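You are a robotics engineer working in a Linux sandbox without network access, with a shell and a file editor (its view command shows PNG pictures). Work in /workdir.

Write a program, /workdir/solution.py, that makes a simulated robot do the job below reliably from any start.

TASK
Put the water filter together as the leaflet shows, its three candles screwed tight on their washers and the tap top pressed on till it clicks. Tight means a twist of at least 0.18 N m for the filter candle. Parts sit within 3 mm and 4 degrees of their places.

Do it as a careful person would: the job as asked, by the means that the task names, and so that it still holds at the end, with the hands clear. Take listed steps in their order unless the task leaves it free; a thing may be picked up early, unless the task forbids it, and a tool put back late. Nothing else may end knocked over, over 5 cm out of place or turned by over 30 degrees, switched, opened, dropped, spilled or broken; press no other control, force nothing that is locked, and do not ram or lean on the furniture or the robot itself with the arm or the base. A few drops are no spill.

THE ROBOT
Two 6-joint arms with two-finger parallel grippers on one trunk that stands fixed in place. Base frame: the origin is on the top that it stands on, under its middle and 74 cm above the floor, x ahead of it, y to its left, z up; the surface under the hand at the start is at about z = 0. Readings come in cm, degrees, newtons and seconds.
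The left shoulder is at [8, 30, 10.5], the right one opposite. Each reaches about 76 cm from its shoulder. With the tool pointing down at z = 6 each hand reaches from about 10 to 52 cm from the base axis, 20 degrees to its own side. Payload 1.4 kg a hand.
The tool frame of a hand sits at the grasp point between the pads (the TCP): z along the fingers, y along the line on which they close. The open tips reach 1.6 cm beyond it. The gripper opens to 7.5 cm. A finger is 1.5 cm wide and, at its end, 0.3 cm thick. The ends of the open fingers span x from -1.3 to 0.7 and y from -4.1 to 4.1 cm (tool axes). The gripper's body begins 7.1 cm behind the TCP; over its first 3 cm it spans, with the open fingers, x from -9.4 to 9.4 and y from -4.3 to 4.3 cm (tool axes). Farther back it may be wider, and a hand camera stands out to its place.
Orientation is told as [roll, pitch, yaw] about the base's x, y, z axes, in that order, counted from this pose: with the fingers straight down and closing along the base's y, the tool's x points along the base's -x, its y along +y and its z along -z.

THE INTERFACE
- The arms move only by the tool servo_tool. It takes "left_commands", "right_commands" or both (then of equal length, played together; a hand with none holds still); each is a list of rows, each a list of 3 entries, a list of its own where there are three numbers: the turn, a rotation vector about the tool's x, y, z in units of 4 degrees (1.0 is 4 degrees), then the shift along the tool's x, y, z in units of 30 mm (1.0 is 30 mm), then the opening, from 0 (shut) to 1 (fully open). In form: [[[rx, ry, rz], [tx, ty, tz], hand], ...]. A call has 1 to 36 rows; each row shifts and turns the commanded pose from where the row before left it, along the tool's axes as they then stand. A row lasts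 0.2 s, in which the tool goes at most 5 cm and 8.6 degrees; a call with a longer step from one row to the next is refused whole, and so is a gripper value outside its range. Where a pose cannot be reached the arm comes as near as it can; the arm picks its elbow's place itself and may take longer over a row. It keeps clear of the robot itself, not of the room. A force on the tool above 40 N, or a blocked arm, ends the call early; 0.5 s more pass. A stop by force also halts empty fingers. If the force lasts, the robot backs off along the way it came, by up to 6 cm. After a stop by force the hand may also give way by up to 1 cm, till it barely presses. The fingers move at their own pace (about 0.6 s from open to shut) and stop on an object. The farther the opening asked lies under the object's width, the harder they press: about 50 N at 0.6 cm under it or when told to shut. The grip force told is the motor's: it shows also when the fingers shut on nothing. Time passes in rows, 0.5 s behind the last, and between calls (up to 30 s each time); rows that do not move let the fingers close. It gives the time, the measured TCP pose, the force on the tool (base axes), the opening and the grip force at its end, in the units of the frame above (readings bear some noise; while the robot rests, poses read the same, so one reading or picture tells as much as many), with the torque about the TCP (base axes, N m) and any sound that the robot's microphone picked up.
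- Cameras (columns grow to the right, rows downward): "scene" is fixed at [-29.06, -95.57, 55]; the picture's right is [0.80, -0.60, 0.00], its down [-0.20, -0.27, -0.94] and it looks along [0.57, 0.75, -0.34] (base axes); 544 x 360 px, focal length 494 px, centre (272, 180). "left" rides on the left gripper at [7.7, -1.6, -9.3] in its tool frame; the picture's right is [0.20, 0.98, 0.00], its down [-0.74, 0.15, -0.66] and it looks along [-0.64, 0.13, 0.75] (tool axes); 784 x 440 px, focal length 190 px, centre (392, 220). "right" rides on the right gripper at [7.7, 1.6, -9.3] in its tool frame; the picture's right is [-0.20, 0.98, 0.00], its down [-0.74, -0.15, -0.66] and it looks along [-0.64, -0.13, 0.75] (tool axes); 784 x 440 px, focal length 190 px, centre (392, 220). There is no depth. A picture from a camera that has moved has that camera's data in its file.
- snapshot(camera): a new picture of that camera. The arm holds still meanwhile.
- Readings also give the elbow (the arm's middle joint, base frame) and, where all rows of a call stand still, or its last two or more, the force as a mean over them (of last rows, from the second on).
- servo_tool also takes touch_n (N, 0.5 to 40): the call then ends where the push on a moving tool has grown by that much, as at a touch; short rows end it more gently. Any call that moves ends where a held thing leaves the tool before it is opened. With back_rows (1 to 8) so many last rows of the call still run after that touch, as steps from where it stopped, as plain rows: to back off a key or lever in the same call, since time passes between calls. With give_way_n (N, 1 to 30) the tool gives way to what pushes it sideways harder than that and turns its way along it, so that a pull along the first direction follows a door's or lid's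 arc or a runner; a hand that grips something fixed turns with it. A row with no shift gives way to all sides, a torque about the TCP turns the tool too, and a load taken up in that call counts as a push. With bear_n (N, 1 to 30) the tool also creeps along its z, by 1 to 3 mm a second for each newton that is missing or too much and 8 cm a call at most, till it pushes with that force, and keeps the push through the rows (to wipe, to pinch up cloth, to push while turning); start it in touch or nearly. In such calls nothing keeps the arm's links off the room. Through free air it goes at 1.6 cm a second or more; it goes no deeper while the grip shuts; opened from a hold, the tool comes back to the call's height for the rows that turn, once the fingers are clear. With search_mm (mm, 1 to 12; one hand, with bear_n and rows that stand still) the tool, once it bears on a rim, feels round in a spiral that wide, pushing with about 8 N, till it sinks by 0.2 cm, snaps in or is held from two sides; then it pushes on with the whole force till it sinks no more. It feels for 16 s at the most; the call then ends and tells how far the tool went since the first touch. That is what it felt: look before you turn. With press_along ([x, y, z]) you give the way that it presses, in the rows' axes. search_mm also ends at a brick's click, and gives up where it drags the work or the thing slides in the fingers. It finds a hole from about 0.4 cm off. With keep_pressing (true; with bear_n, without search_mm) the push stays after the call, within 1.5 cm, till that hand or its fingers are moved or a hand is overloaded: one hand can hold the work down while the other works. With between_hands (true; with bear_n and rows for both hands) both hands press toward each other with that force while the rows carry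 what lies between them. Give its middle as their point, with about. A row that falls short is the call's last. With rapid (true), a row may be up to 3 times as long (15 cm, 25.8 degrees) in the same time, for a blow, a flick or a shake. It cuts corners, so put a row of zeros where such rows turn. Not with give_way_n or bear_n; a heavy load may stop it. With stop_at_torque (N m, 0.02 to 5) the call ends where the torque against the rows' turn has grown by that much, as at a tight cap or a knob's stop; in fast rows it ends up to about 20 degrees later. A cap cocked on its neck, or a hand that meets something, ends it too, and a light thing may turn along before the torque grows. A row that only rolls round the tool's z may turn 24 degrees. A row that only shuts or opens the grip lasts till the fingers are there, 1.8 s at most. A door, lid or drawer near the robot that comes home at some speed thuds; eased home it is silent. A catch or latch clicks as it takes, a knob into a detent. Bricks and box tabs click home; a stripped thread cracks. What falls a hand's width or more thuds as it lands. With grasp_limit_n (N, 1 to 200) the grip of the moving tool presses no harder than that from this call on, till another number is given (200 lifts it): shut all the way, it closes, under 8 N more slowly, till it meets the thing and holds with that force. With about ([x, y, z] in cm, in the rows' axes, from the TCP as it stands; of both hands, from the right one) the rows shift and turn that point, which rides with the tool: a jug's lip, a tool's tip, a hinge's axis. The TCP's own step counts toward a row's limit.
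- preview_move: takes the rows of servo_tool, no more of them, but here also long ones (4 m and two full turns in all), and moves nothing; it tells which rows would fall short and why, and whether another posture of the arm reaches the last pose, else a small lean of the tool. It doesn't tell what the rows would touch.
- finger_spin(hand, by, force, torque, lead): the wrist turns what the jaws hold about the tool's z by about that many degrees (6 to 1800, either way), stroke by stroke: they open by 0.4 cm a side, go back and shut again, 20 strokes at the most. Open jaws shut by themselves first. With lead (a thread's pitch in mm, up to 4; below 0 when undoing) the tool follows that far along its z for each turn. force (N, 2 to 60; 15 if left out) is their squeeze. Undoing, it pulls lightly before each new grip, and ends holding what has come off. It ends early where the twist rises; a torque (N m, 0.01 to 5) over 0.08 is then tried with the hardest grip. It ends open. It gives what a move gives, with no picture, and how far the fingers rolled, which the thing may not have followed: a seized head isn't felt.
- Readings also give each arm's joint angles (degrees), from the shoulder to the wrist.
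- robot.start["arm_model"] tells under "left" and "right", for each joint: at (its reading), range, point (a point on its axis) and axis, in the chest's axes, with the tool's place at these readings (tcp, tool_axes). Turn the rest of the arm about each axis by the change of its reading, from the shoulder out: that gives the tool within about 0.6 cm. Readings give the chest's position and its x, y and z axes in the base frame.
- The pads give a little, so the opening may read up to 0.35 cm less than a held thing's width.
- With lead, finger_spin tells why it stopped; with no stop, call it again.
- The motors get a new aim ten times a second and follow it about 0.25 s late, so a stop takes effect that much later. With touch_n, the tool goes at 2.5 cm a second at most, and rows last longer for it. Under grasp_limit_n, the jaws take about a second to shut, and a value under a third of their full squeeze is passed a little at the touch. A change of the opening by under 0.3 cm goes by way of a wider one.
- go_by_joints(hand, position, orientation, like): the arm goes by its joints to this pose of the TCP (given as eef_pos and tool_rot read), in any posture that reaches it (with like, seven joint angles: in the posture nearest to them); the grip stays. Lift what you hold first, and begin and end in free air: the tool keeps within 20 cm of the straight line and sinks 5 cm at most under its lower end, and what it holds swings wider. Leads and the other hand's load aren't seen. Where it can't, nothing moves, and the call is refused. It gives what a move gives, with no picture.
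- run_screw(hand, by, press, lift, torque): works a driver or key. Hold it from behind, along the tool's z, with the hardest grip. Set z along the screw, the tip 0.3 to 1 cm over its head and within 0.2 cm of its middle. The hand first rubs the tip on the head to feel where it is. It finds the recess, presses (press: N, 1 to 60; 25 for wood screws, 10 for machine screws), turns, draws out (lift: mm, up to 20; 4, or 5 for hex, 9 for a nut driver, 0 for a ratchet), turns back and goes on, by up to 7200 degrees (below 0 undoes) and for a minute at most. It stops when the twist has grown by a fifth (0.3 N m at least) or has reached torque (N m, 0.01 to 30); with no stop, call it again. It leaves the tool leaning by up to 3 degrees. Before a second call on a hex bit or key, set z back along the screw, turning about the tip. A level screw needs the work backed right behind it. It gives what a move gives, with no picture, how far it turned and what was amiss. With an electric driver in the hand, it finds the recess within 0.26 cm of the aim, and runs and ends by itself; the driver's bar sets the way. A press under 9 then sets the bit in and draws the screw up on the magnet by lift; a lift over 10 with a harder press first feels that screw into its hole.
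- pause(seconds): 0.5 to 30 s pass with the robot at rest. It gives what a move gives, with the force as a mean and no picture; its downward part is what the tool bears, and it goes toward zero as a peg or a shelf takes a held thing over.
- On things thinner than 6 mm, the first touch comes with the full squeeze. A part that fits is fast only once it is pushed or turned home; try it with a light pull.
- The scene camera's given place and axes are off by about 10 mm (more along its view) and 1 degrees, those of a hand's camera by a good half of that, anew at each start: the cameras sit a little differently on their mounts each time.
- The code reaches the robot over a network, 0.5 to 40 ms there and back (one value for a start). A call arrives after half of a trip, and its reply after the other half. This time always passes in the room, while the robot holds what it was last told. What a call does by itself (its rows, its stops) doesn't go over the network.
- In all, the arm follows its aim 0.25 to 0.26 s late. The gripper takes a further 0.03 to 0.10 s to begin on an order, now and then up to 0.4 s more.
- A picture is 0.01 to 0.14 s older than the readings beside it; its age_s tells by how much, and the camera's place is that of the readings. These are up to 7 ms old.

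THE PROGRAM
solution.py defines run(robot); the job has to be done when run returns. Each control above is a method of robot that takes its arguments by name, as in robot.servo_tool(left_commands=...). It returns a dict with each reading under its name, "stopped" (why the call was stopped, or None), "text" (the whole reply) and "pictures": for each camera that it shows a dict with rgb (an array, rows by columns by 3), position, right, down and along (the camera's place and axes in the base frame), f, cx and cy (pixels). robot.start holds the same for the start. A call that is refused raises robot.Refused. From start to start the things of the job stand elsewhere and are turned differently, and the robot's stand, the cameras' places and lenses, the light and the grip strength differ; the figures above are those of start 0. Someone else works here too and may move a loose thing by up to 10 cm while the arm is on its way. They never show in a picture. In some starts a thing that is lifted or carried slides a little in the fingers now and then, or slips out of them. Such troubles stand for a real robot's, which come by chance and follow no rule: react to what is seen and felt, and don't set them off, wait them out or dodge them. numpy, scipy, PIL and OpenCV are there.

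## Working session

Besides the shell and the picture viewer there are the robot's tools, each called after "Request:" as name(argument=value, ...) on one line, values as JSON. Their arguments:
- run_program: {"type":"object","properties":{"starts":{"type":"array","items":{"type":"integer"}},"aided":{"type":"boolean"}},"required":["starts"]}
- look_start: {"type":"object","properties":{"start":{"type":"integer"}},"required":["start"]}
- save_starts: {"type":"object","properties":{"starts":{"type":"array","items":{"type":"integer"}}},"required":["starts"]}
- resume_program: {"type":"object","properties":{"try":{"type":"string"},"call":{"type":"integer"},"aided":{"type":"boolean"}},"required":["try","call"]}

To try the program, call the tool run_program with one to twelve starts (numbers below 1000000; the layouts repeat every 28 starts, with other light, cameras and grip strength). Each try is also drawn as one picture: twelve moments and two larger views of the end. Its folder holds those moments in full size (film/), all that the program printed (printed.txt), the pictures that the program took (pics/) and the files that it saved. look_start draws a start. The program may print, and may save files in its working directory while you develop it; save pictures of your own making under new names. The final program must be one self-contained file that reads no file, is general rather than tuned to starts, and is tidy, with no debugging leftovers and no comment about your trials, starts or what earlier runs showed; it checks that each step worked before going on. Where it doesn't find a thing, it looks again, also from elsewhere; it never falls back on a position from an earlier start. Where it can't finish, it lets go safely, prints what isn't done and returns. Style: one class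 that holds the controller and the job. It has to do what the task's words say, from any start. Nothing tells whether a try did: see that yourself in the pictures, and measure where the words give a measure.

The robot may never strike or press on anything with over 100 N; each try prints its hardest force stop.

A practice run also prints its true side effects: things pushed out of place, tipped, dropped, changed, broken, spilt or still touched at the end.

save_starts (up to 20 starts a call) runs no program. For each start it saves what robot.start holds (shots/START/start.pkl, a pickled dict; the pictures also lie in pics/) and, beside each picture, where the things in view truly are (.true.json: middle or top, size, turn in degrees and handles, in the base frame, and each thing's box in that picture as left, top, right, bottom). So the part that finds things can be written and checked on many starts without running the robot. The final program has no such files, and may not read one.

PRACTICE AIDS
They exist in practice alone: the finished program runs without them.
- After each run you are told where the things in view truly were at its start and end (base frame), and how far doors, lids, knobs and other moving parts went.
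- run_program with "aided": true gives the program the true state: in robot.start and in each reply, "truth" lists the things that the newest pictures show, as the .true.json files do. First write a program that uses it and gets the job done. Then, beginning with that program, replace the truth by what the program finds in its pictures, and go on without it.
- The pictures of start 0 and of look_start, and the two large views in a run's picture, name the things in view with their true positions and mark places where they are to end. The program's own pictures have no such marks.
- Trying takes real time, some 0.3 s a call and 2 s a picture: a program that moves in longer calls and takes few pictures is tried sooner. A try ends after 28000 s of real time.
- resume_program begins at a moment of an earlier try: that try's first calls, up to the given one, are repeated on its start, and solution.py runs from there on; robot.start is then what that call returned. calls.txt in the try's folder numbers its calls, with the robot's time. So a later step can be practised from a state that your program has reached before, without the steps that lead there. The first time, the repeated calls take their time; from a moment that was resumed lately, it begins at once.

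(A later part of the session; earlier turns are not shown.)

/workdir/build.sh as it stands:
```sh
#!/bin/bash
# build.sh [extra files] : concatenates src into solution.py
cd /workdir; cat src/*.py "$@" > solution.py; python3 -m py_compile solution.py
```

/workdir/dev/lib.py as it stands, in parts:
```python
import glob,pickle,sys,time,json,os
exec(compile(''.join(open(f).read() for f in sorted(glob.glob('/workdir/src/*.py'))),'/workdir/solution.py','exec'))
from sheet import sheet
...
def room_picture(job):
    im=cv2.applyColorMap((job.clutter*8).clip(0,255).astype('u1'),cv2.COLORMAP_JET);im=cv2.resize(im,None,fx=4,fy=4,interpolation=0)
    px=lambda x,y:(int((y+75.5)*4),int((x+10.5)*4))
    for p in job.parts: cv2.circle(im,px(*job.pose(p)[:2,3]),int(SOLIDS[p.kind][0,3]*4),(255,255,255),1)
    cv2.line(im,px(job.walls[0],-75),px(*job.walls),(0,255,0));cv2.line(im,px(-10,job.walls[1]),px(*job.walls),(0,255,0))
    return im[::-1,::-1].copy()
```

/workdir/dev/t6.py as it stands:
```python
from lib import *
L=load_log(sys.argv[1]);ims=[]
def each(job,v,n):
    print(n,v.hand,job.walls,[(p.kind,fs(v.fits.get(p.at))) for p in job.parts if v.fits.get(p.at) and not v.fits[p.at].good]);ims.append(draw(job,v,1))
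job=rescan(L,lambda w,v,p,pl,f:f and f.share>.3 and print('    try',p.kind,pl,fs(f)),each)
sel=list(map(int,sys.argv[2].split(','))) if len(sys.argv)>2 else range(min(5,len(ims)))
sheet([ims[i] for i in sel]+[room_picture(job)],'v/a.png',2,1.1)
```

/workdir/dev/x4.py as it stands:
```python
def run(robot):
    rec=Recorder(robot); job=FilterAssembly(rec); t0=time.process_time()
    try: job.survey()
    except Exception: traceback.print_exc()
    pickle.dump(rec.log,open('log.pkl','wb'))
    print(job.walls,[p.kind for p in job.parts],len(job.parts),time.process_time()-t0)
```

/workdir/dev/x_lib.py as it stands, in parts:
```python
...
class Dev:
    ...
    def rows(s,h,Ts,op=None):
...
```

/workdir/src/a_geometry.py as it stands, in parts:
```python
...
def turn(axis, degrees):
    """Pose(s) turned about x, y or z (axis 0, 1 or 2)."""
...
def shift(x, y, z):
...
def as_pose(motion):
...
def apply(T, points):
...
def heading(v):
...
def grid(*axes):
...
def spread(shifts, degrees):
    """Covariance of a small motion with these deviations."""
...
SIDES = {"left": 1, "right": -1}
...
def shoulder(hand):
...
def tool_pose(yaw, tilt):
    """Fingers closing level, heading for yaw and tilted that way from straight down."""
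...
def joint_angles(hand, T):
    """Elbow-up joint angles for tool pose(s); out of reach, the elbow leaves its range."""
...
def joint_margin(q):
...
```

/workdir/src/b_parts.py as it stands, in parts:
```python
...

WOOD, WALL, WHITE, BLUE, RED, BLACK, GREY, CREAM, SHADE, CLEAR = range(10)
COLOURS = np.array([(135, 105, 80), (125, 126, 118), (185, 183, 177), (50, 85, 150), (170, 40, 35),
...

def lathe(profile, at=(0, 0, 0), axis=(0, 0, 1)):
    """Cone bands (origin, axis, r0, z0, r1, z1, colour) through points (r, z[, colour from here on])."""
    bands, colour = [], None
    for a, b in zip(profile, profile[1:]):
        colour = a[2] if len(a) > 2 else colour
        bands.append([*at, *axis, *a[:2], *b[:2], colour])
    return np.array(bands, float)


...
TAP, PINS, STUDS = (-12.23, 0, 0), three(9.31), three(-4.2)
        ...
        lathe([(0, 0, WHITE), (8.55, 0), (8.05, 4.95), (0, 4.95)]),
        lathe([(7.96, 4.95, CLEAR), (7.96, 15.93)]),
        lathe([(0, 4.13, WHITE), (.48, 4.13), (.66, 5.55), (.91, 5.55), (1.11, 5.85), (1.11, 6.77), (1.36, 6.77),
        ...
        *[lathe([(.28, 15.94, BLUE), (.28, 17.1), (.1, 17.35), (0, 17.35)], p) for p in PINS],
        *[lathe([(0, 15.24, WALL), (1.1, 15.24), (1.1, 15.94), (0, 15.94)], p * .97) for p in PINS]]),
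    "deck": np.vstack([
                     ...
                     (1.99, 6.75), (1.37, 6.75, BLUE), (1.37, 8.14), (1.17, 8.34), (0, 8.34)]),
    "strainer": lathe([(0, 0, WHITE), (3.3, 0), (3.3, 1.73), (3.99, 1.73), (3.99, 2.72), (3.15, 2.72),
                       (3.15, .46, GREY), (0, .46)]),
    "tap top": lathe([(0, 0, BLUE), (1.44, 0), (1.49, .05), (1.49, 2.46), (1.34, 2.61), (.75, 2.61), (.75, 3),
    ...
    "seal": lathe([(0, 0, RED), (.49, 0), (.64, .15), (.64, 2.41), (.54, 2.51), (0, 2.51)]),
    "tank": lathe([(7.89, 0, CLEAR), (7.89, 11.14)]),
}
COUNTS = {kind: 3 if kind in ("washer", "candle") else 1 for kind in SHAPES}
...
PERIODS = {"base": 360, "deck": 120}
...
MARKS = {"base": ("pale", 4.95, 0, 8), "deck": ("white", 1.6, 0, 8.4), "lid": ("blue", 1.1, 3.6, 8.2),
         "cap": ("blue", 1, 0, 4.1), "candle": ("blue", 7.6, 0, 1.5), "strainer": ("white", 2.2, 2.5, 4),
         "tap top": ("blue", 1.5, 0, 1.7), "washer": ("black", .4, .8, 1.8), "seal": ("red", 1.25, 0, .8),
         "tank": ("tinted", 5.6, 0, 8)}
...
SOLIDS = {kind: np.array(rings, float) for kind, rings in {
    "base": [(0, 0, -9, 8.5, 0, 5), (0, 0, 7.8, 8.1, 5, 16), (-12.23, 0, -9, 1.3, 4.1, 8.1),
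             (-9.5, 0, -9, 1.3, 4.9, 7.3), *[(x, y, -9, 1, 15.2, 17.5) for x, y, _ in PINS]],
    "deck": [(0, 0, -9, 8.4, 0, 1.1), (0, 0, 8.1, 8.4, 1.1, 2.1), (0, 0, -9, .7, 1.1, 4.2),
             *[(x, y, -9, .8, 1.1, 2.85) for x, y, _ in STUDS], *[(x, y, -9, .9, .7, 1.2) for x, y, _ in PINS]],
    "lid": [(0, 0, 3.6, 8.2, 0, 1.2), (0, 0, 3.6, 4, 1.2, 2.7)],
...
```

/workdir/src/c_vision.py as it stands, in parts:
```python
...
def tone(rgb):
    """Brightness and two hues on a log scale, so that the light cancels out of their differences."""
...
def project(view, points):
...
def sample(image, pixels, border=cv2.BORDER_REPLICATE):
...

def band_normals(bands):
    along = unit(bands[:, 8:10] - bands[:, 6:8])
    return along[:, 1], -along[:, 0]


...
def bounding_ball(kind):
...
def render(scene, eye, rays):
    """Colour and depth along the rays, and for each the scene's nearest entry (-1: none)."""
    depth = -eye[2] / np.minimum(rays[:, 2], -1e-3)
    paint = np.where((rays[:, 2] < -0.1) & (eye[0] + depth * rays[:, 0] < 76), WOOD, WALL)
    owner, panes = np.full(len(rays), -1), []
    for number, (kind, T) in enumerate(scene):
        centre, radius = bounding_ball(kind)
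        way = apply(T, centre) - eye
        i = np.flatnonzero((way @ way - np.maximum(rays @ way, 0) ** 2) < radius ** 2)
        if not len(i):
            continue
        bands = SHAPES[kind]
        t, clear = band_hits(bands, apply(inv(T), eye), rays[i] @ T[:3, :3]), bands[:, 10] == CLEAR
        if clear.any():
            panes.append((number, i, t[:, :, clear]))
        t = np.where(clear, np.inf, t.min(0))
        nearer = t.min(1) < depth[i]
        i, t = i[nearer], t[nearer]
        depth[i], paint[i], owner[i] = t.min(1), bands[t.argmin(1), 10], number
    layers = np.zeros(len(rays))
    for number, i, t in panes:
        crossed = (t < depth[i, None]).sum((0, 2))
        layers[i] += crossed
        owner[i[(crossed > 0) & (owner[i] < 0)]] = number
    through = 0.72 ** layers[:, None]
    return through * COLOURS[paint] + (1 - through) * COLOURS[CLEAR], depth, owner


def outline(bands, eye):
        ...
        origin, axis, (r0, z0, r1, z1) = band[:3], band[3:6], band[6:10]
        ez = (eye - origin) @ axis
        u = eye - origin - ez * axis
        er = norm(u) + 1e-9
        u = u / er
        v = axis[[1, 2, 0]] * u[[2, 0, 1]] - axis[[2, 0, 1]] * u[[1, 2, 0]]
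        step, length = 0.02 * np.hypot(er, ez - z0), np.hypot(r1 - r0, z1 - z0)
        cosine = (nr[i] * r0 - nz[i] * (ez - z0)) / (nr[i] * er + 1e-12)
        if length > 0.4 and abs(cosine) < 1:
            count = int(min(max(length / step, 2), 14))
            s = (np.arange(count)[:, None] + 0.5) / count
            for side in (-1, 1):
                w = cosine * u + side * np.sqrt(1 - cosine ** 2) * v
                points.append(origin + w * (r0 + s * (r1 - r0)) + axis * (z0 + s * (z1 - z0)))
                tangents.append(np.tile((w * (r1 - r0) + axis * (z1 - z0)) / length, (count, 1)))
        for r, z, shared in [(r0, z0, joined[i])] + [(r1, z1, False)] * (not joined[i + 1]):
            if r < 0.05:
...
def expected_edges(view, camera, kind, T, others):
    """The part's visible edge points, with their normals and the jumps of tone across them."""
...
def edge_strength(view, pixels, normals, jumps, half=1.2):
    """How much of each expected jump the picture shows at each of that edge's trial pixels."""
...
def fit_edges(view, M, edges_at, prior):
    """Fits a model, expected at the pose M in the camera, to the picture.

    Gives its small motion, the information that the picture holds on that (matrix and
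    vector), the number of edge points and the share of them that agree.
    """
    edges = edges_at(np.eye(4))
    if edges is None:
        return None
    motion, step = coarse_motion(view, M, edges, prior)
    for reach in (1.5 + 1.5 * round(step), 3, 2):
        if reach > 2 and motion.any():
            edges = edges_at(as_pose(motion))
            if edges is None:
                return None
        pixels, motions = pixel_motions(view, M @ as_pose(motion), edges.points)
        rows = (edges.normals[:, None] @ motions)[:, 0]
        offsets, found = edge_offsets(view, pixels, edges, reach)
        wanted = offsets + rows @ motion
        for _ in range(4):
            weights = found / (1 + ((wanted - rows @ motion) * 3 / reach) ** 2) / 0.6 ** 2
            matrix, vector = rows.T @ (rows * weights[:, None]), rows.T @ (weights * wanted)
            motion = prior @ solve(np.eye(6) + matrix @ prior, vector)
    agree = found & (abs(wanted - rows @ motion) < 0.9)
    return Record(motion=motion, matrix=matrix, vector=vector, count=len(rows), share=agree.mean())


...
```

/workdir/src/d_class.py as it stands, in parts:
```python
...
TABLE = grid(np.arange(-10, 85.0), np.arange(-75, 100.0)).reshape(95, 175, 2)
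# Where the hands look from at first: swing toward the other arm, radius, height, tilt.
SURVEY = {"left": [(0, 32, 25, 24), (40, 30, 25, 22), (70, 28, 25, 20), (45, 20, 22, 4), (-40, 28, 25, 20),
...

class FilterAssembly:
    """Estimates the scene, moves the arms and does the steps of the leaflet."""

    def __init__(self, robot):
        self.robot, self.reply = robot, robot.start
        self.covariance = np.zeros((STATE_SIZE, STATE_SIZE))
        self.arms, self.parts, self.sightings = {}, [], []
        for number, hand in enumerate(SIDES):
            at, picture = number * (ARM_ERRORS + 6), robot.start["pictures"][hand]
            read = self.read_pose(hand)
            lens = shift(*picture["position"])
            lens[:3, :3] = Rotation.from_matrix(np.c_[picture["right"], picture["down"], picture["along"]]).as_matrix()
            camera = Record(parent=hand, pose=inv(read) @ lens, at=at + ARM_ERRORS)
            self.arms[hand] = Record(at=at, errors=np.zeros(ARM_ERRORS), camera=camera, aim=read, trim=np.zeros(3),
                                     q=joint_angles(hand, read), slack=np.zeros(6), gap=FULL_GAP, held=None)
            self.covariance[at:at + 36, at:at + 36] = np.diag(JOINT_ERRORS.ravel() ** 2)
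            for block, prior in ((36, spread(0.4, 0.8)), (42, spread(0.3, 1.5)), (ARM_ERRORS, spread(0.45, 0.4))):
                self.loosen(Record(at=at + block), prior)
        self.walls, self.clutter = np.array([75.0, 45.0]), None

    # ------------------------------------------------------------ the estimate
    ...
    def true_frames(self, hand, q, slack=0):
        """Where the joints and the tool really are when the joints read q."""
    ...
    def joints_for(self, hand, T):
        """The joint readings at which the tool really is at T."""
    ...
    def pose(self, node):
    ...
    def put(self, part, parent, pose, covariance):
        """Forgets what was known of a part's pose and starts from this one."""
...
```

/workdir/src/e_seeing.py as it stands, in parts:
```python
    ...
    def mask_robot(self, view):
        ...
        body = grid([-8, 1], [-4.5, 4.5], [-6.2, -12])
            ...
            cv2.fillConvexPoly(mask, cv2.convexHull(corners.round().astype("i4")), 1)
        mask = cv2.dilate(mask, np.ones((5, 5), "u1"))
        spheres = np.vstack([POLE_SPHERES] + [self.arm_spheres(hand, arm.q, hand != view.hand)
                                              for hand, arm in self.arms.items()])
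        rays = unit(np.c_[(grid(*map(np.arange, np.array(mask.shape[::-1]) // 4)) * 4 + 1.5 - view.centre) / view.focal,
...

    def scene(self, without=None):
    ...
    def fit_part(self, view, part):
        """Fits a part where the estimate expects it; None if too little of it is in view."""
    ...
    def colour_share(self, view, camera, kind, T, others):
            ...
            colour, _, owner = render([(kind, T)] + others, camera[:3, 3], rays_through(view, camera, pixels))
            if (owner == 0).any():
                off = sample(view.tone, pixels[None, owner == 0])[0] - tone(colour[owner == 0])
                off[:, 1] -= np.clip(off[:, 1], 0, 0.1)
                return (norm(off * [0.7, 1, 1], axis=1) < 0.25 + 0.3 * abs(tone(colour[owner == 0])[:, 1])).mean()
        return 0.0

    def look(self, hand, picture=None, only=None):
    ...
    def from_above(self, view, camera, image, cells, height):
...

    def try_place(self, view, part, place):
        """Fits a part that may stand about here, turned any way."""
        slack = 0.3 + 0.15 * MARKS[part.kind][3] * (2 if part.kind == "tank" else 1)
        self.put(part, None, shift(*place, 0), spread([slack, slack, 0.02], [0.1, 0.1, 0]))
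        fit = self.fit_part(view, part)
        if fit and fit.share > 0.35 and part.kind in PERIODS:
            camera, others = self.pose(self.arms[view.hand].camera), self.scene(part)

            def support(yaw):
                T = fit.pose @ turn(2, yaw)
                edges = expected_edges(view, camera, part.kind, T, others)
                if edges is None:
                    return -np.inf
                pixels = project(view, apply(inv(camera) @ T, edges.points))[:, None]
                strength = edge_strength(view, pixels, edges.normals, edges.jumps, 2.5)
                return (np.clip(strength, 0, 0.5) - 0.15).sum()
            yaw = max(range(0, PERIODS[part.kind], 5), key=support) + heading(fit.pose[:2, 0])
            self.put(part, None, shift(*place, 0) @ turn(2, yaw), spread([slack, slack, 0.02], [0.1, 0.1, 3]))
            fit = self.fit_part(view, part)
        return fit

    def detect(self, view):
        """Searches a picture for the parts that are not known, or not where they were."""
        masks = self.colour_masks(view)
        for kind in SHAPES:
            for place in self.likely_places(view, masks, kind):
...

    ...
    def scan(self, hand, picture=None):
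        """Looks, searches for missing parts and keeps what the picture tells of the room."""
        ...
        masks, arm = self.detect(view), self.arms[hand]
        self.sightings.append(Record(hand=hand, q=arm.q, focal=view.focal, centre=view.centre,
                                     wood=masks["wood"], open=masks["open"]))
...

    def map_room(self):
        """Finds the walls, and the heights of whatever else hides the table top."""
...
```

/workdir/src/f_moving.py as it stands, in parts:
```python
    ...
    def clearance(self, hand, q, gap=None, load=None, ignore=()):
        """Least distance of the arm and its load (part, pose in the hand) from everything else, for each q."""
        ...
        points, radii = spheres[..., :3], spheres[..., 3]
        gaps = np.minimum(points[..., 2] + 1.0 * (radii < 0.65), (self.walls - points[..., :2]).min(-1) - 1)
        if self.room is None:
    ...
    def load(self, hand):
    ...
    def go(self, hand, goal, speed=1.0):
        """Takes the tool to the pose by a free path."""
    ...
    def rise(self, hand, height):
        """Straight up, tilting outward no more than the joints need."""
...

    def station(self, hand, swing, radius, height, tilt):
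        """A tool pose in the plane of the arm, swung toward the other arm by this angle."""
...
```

View /workdir/v/a.png

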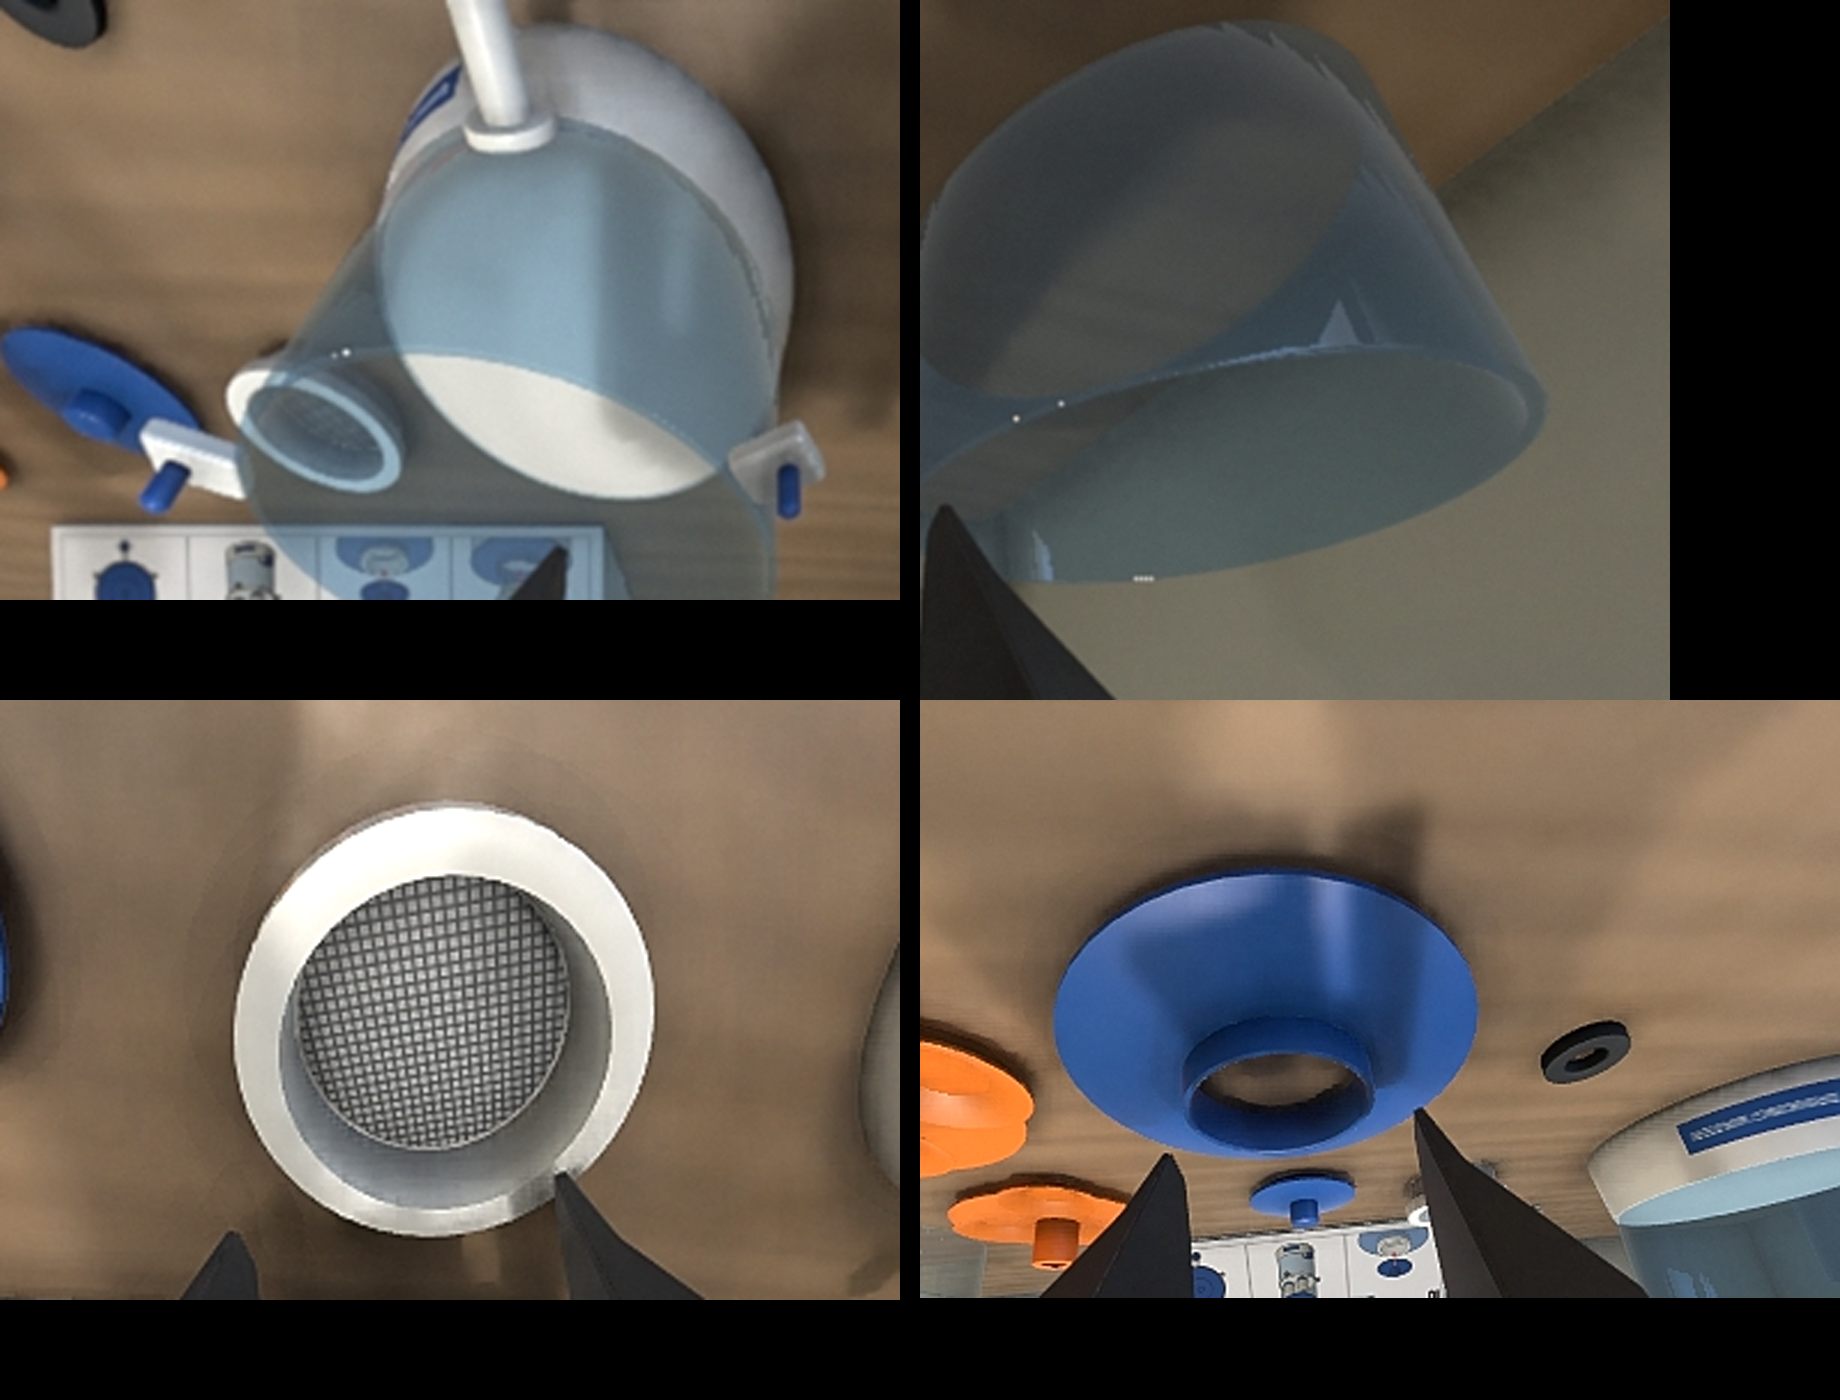

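```bash
cd /workdir; cat > dev/ed.py <<'E'
def sub(f,a,b,n=1):
    p='/workdir/src/'+[x for x in __import__('os').listdir('/workdir/src') if x.startswith(f) and x.endswith('.py')][0];s=open(p).read()
    assert s.count(a)==n,(f,a,s.count(a));open(p,'w').write(s.replace(a,b))
def cut(f,a,b,new):
    """replaces from the start of a up to (not including) b"""
    p='/workdir/src/'+[x for x in __import__('os').listdir('/workdir/src') if x.startswith(f) and x.endswith('.py')][0];s=open(p).read()
    i=s.index(a);j=s.index(b,i+1) if b else len(s);open(p,'w').write(s[:i]+new+s[j:])
E
cd dev; python3 - <<'E'
from ed import *
cut('b',"WOOD, WALL","\n\ndef lathe",'''WOOD, WALL, WHITE, BLUE, RED, BLACK, GREY, CREAM, SHADE, VAGUE, CLEAR = range(11)
COLOURS = np.array([(135, 105, 80), (125, 126, 118), (185, 183, 177), (50, 85, 150), (170, 40, 35), (35, 35, 37),
                    (85, 85, 88), (175, 165, 143), (105, 105, 103), [np.nan] * 3, (24, 71, 200)])
TRANSMISSION = np.array([0.66, 0.79, 0.88])
''')
sub('b',"lathe([(7.96, 4.95, CLEAR), (7.96, 15.93)])","lathe([(7.82, 4.95, CLEAR), (8.05, 4.95), (8.05, 15.93), (7.82, 15.93), (7.82, 4.95)])")
sub('b',"*[lathe([(0, 15.24, WALL), (1.1, 15.24), (1.1, 15.94), (0, 15.94)], p * .97) for p in PINS]","*[lathe([(0, 15.2, VAGUE), (1.45, 15.2), (1.45, 15.94), (.8, 15.94, WHITE), (0, 15.94)], p * .98) for p in PINS]")
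sub('b',"lathe([(7.89, 0, CLEAR), (7.89, 11.14)])","lathe([(7.76, 0, CLEAR), (8, 0), (8, 11.15), (7.76, 11.15), (7.76, 0)])")
sub('b',"(3.99, 2.72), (3.15, 2.72),\n                       (3.15, .46, GREY), (0, .46)])","(3.99, 2.72), (3.15, 2.72, SHADE),\n                       (3.15, .46), (0, .46)])")
sub('c',"        crossed = (t < depth[i, None]).sum((0, 2))\n","        crossed = (t < depth[i, None]).sum((0, 2)) / 2\n")
sub('c',"through = 0.72 ** layers[:, None]","through = TRANSMISSION ** layers[:, None]")
sub('c',"if length > 0.4 and abs(cosine) < 1:","if length > 0.4 and abs(cosine) < 1 and nr[i] > 0:")
sub('c',"""            weights = found / (1 + ((wanted - rows @ motion) * 3 / reach) ** 2) / 0.6 ** 2
""","""            weights = found / (1 + ((wanted - rows @ motion) * 3 / reach) ** 2) / blur ** 2
""")
sub('c',"""        wanted = offsets + rows @ motion
""","""        wanted, blur = offsets + rows @ motion, np.hypot(0.55, 0.025 * norm(rows[:, :3], axis=1))
""")
sub('c',"abs(wanted - rows @ motion) < 0.9)","abs(wanted - rows @ motion) < 1.6 * blur)")
sub('e',"off = sample(view.tone, pixels[None, owner == 0])[0] - tone(colour[owner == 0])","off = sample(view.tone, pixels[None, own])[0] - tone(colour[own])")
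sub('e',"            if (owner == 0).any():\n","            own = (owner == 0) & np.isfinite(colour[:, 0])\n            if own.any():\n")
sub('e',"                off[:, 1] -= np.clip(off[:, 1], 0, 0.1)\n","")
sub('e',"0.25 + 0.3 * abs(tone(colour[owner == 0])[:, 1])","0.3 + 0.3 * abs(tone(colour[own])[:, 1])")
sub('e',"        return 0.0\n","        return 1.0\n")
cut('e',"    def try_place","    def detect",'''    def try_place(self, view, part, place):
        """Fits a part that may stand about here, turned any way."""
        slack = 0.3 + 0.15 * MARKS[part.kind][3] * (2 if part.kind == "tank" else 1)
        self.put(part, None, shift(*place, 0), spread([slack, slack, 0.02], [0.1, 0.1, 0]))
        fit = self.fit_part(view, part)
        if not fit or fit.share < 0.35:
            return None
        camera, others = self.pose(self.arms[view.hand].camera), self.scene(part)

        def support(yaw):
            T = fit.pose @ turn(2, yaw)
            edges = expected_edges(view, camera, part.kind, T, others)
            if edges is None:
                return -np.inf
            pixels = project(view, apply(inv(camera) @ T, edges.points))[:, None]
            strength = edge_strength(view, pixels, edges.normals, edges.jumps, 2.5)
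            return (np.clip(strength, 0, 0.5) - 0.15).sum()
        yaw = max(range(0, PERIODS.get(part.kind, 1), 5), key=support) + heading(fit.pose[:2, 0])
        centre = bounding_ball(part.kind)[0]
        eye, sight = camera[:3, 3], apply(fit.pose, centre) - camera[:3, 3]
        place = (eye + sight * (centre[2] - eye[2]) / min(sight[2], -1))[:2]
        self.put(part, None, shift(*place, 0) @ turn(2, yaw), spread([0.5, 0.5, 0.02], [0.1, 0.1, 3]))
        return self.fit_part(view, part)

''')
sub('e',"        mask = cv2.dilate(mask, np.ones((5, 5), \"u1\"))\n","        mask = cv2.dilate(mask, np.ones((5, 5), \"u1\"))\n        self.arms[view.hand].sight = Record(focal=view.focal, centre=view.centre, free=1 - mask.astype(\"f4\"))\n")
cut('e',"    def map_room",None,'''    def map_room(self, exploring=True):
        """Finds the side wall, and the heights of whatever else hides the table top."""
        levels = [0, 3, 6, 10, 15, 20]
        bare, shown, self.coverage = np.zeros((len(levels), *TABLE.shape[:2]), bool), 0, 0
        for view in self.sightings:
            camera = self.true_frames(view.hand, view.q)[6] @ self.arms[view.hand].camera.pose
            way = norm(TABLE - camera[:2, 3], axis=-1)
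            near = way < 3 * camera[2, 3]
            open_table = near & (self.from_above(view, camera, view.open, TABLE, 0) > 0.9)
            shown, self.coverage = shown + open_table, self.coverage + open_table * sharpness(way, camera[2, 3])
            for i, level in enumerate(levels):
                bare[i] |= near & (self.from_above(view, camera, view.wood, TABLE, level) > 0.9)
        for part in self.parts:
            for x, y, _, radius, *_ in SOLIDS[part.kind][:3] if part.parent is None else []:
                self.footprints |= norm(TABLE - apply(part.pose, (x, y, 0))[:2], axis=-1) < radius + 2.5
        bare[0] = cv2.morphologyEx(bare[0].astype("u1"), cv2.MORPH_OPEN, np.ones((2, 2), "u1"))
        wooden = bare[0, 15:75].sum(0) > 4 + 0.25 * (shown[15:75] > 0).sum(0)
        self.wall = TABLE[0, wooden, 1].max(initial=42)
        unknown = ~bare[0] & ~self.footprints & (TABLE[..., 0] > 15) & (TABLE[..., 1] < self.wall - 2)
        hidden = cv2.morphologyEx((unknown & (shown > 0)).astype("u1"), cv2.MORPH_OPEN, np.ones((5, 5), "u1")) > 0
        # What cannot be seen over, like the leaflet, is taken to lean back from its foot.
        slope = np.zeros(hidden.shape)
        for i in range(1, len(slope)):
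            slope[i] = (slope[i - 1] + 1.55) * hidden[i]
        if exploring:
            slope[cv2.morphologyEx(unknown.astype("u1"), cv2.MORPH_OPEN, np.ones((9, 9), "u1")) > 0] = 18
        self.clutter = np.minimum(slope, np.where(bare.any(0), np.take(levels, bare.argmax(0)), 30))
        self.room = None
''')
sub('c',"def band_normals",'''def sharpness(way, height):
    """From 0 to 1: how well a camera at this height shows the table that far off."""
    return np.clip((62 - np.hypot(way, height)) / 25, 0, 1) * np.clip(2.7 - way / height, 0, 1)


def band_normals''')
cut('d',"# Where the hands look from","\n\nclass Filter","")
sub('d',"        self.walls, self.clutter = np.array([75.0, 45.0]), None\n","        self.footprints = np.zeros(TABLE.shape[:2], bool)\n        self.wall = self.clutter = self.room = self.coverage = None\n")
sub('f',"(self.walls - points[..., :2]).min(-1) - 1)","self.wall - 1 - points[..., 1])")
cut('f',"    def station",None,'''    def stations(self, hand, spots):
        """Tool poses for rows of swing, radius, height and yaw, each as upright as the joints allow."""
        swing, radius, height, yaw = spots.T[..., None]
        T = (shift(*shoulder(hand)[:2, 3], 0) @ turn(2, swing) @ shift(radius, 0, height)
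             @ tool_pose(yaw, np.arange(-8, 56, 5.0)))
        q = joint_angles(hand, T @ inv(as_pose(self.arms[hand].errors[42:])))
        return T[np.arange(len(T)), np.minimum(joint_margin(q), 9).argmax(1)]

    def look_for(self, wanted, hands=SIDES):
        """Scans from the place that best shows the table cells with these weights."""
        cells, weights = TABLE[::3, ::3][wanted[::3, ::3] > 0.01], wanted[::3, ::3][wanted[::3, ::3] > 0.01]
        options = []
        for hand in hands:
            arm = self.arms[hand]
            tools = self.stations(hand, grid(np.arange(-90, 91, 15), [17, 25, 33, 42], [14, 19, 25], [-40, 0, 40]))
            cameras = tools @ arm.camera.pose
            seen = apply(inv(cameras), np.c_[cells, np.ones(len(cells))])
            way, height = cameras[:, None, :2, 3] - cells, cameras[:, 2, 3, None]
            shown = sample(arm.sight.free, project(arm.sight, seen) * 1.1 - 0.1 * arm.sight.centre, cv2.BORDER_CONSTANT)
            for kind, T in self.scene():
                if SOLIDS[kind][:, 5].max() > 5:
                    along = np.clip(((T[:2, 3] - cells) * way).sum(-1) / (way ** 2).sum(-1), 0,
                                    (T[2, 3] + SOLIDS[kind][:, 5].max()) / height)
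                    shown *= norm(cells + along[..., None] * way - T[:2, 3], axis=-1) > SOLIDS[kind][0, 3]
            q = self.joints_for(hand, tools)
            gain = (shown * sharpness(norm(way, axis=-1), height)) @ weights / (1 + abs(q - arm.q).max(1) / 300)
            for earlier in self.sightings:
                gain[(abs(q - earlier.q).max(1) < 8) & (earlier.hand == hand) & (earlier.round == self.round)] *= 0.3
            free = np.flatnonzero(self.clearance(hand, q, load=self.load(hand)) > 2.5)
            options += [(gain[i], hand, tools[i]) for i in free]
        for _, hand, tool in sorted(options, key=lambda option: -option[0])[:6]:
            try:
                self.go(hand, tool)
                return self.scan(hand)
            except Setback:
                continue
        return None

    def survey(self):
        """Looks round until all parts are found and both cameras have seen them from several sides."""
        for hand in SIDES:
            self.scan(hand, self.robot.start["pictures"][hand])
        for hand in SIDES:
            self.rise(hand, 24)
            self.scan(hand)
        x, y = np.moveaxis(TABLE, -1, 0)
        for count in range(24):
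            if count >= 6 and len(self.parts) == sum(COUNTS.values()):
                break
            reachable = (x > 0) & (x < 68) & (y > -40) & (y < self.wall) & (np.hypot(x - 6, abs(y) - 30) > 9)
            self.look_for(reachable * 0.3 ** self.coverage, [list(SIDES)[count % 2]] if count < 6 else SIDES)
        self.map_room(exploring=False)
''')
sub('e',"Record(hand=hand, q=arm.q, focal","Record(hand=hand, q=arm.q, round=self.round, focal")
sub('d',"self.arms, self.parts, self.sightings = {}, [], []","self.arms, self.parts, self.sightings, self.round = {}, [], [], 0")
E
cd ..; sed -i 's/job.walls\[0\],-75/80,-75/; s/px(\*job.walls)/px(80,job.wall)/g; s/job.walls\[1\]/job.wall/; s/job.walls/job.wall/g' dev/lib.py dev/t4.py dev/t6.py dev/x4.py; python3 dev/t6.py 008_start1;  python3 dev/t4.py | tail -20; ./build.sh dev/harness.py dev/x4.py
```

```text
    try candle [31.12 18.38] n53 sh0.81 col0.94 sur9 ok
    try candle [ 8.62 58.5 ] n60 sh0.72 col0.92 sur1 ok
    try strainer [46. 19.] n51 sh0.84 col0.94 sur1 ok
    try tap top [20.8  31.07] n21 sh1.00 col0.89 sur0 ok
    try washer [21.75 21.6 ] n15 sh0.87 col0.88 sur0 ok
    try washer [21.3 37.8] n18 sh1.00 col0.90 sur0 ok
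    try washer [37.05 56.7 ] n16 sh0.88 col0.71 sur0 ok
    try seal [22.2 51. ] n20 sh1.00 col0.85 sur0 ok
0 left 83.0 []
    try cap [46. 10.] n30 sh1.00 col0.97 sur7 ok
0 right 83.0 []
    try base [40. 41.] n207 sh0.53 col0.97 sur1 BAD
4 left 83.0 []
6 right 83.0 []
    try base [38. 39.] n104 sh0.62 col0.94 sur1 ok
    try lid [23. 10.] n69 sh0.84 col0.91 sur1 ok
8 right 83.0 []
    try base [37. 40.] n78 sh0.46 col0.89 sur0 BAD
10 right 83.0 []
   candle [-0.39  0.28 -0.  ] n25 sh0.92 col0.85 sur0 ok
   washer [-0.46  0.3   0.  ] n35 sh1.00 col0.89 sur1 ok
   seal [-0.5   0.31  0.  ] n10 sh1.00 col0.86 sur0 ok
    try tank [73. -9.] none
    try tank [73. 11.] none
42 right 0.27 49.0
   deck [-0.44  0.25  0.01] n105 sh0.90 col0.90 sur1 ok
   cap [-0.34  0.23  0.  ] n24 sh1.00 col0.97 sur1 ok
   strainer [-0.36  0.23 -0.  ] n74 sh0.96 col0.97 sur1 ok
   base [-0.36  0.34  0.01] n238 sh0.61 col0.89 sur4 ok
   lid [-0.37  0.17  0.03] none
   candle [-0.42  0.27 -0.  ] none
   tap top [-0.41  0.29 -0.  ] none
   washer [-0.37  0.25 -0.02] none
   tank [-0.44  0.4  -0.01] n21 sh0.00 col0.07 sur0 BAD
   candle [-0.49  0.28 -0.  ] n33 sh0.76 col0.88 sur0 ok
   washer [-0.43  0.3  -0.01] none
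   candle [-0.39  0.33 -0.  ] n52 sh0.83 col0.90 sur0 ok
   washer [-0.44  0.33 -0.  ] none
   seal [-0.5   0.34 -0.  ] n16 sh1.00 col0.88 sur0 ok
```

```bash
cd /workdir && ls -la . src dev && wc -l src/* && cat build.sh
```

```text
.:
total 108
drwxr-xr-x 10 agent agent  4096 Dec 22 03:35 .
drwxr-xr-x 22 root  root   4096 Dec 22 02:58 ..
drwxr-xr-x  2 agent agent  4096 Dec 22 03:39 __pycache__
-rwxr-xr-x  1 agent agent   153 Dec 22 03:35 build.sh
drwxr-xr-x  2 agent agent  4096 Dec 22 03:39 dev
drwxr-xr-x  2 agent agent  4096 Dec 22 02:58 pics
drwxr-xr-x 12 agent agent  4096 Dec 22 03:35 runs
drwxr-xr-x 30 agent agent  4096 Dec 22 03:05 shots
-rw-r--r--  1 agent agent 57737 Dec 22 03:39 solution.py
drwxr-xr-x  2 agent agent  4096 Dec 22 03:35 src
drwxr-xr-x  3 agent agent  4096 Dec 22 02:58 start0
drwxr-xr-x  2 agent agent  4096 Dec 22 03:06 v

dev:
total 106032
drwxr-xr-x  2 agent agent      4096 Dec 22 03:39 .
drwxr-xr-x 10 agent agent      4096 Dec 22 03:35 ..
-rw-r--r--  1 agent agent 108418915 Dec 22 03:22 ba.pkl
-rw-r--r--  1 agent agent      4314 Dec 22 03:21 ba.py
-rw-r--r--  1 agent agent       593 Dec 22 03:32 col.py
-rw-r--r--  1 agent agent       539 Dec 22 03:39 ed.py
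-rw-r--r--  1 agent agent       687 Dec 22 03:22 err.py
-rw-r--r--  1 agent agent      3329 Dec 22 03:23 err2.py
-rw-r--r--  1 agent agent      4330 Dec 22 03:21 finger.py
-rw-r--r--  1 agent agent      3476 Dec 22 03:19 fit0.py
-rw-r--r--  1 agent agent       698 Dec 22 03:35 harness.py
-rw-r--r--  1 agent agent      1712 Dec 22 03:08 k.py
-rw-r--r--  1 agent agent      2403 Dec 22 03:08 kin.py
-rw-r--r--  1 agent agent      1116 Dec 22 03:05 layouts.py
-rw-r--r--  1 agent agent      3158 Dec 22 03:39 lib.py
-rw-r--r--  1 agent agent      9429 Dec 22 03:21 mounts.pkl
-rw-r--r--  1 agent agent       745 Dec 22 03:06 rect.py
-rw-r--r--  1 agent agent      3455 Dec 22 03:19 shapes0.py
-rw-r--r--  1 agent agent       841 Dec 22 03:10 sheet.py
-rw-r--r--  1 agent agent       681 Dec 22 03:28 sv.py
-rw-r--r--  1 agent agent       780 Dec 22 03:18 t1.py
-rw-r--r--  1 agent agent      1833 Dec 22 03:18 t2.py
-rw-r--r--  1 agent agent      1414 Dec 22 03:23 t3.py
-rw-r--r--  1 agent agent       772 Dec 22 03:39 t4.py
-rw-r--r--  1 agent agent       329 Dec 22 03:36 t5.py
-rw-r--r--  1 agent agent       465 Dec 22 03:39 t6.py
-rw-r--r--  1 agent agent       364 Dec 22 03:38 t7.py
-rw-r--r--  1 agent agent      6965 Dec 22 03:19 vis0.py
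-rw-r--r--  1 agent agent      1545 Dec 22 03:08 x1.py
-rw-r--r--  1 agent agent      2267 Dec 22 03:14 x2.py
-rw-r--r--  1 agent agent       963 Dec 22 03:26 x3.py
-rw-r--r--  1 agent agent       287 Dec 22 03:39 x4.py
-rw-r--r--  1 agent agent      2128 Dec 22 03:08 x_lib.py
-rw-r--r--  1 agent agent      1214 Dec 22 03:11 zoom.py

src:
total 72
drwxr-xr-x  2 agent agent  4096 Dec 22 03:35 .
drwxr-xr-x 10 agent agent  4096 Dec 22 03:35 ..
-rw-r--r--  1 agent agent  7385 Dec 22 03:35 a_geometry.py
-rw-r--r--  1 agent agent  5275 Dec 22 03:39 b_parts.py
-rw-r--r--  1 agent agent 12181 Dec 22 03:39 c_vision.py
-rw-r--r--  1 agent agent  5979 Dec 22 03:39 d_class.py
-rw-r--r--  1 agent agent 14139 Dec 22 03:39 e_seeing.py
-rw-r--r--  1 agent agent 11793 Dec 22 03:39 f_moving.py
  184 src/a_geometry.py
   83 src/b_parts.py
  235 src/c_vision.py
  123 src/d_class.py
  231 src/e_seeing.py
  195 src/f_moving.py
 1051 total
#!/bin/bash
# build.sh [extra files] : concatenates src into solution.py
cd /workdir; cat src/*.py "$@" > solution.py; python3 -m py_compile solution.py
```

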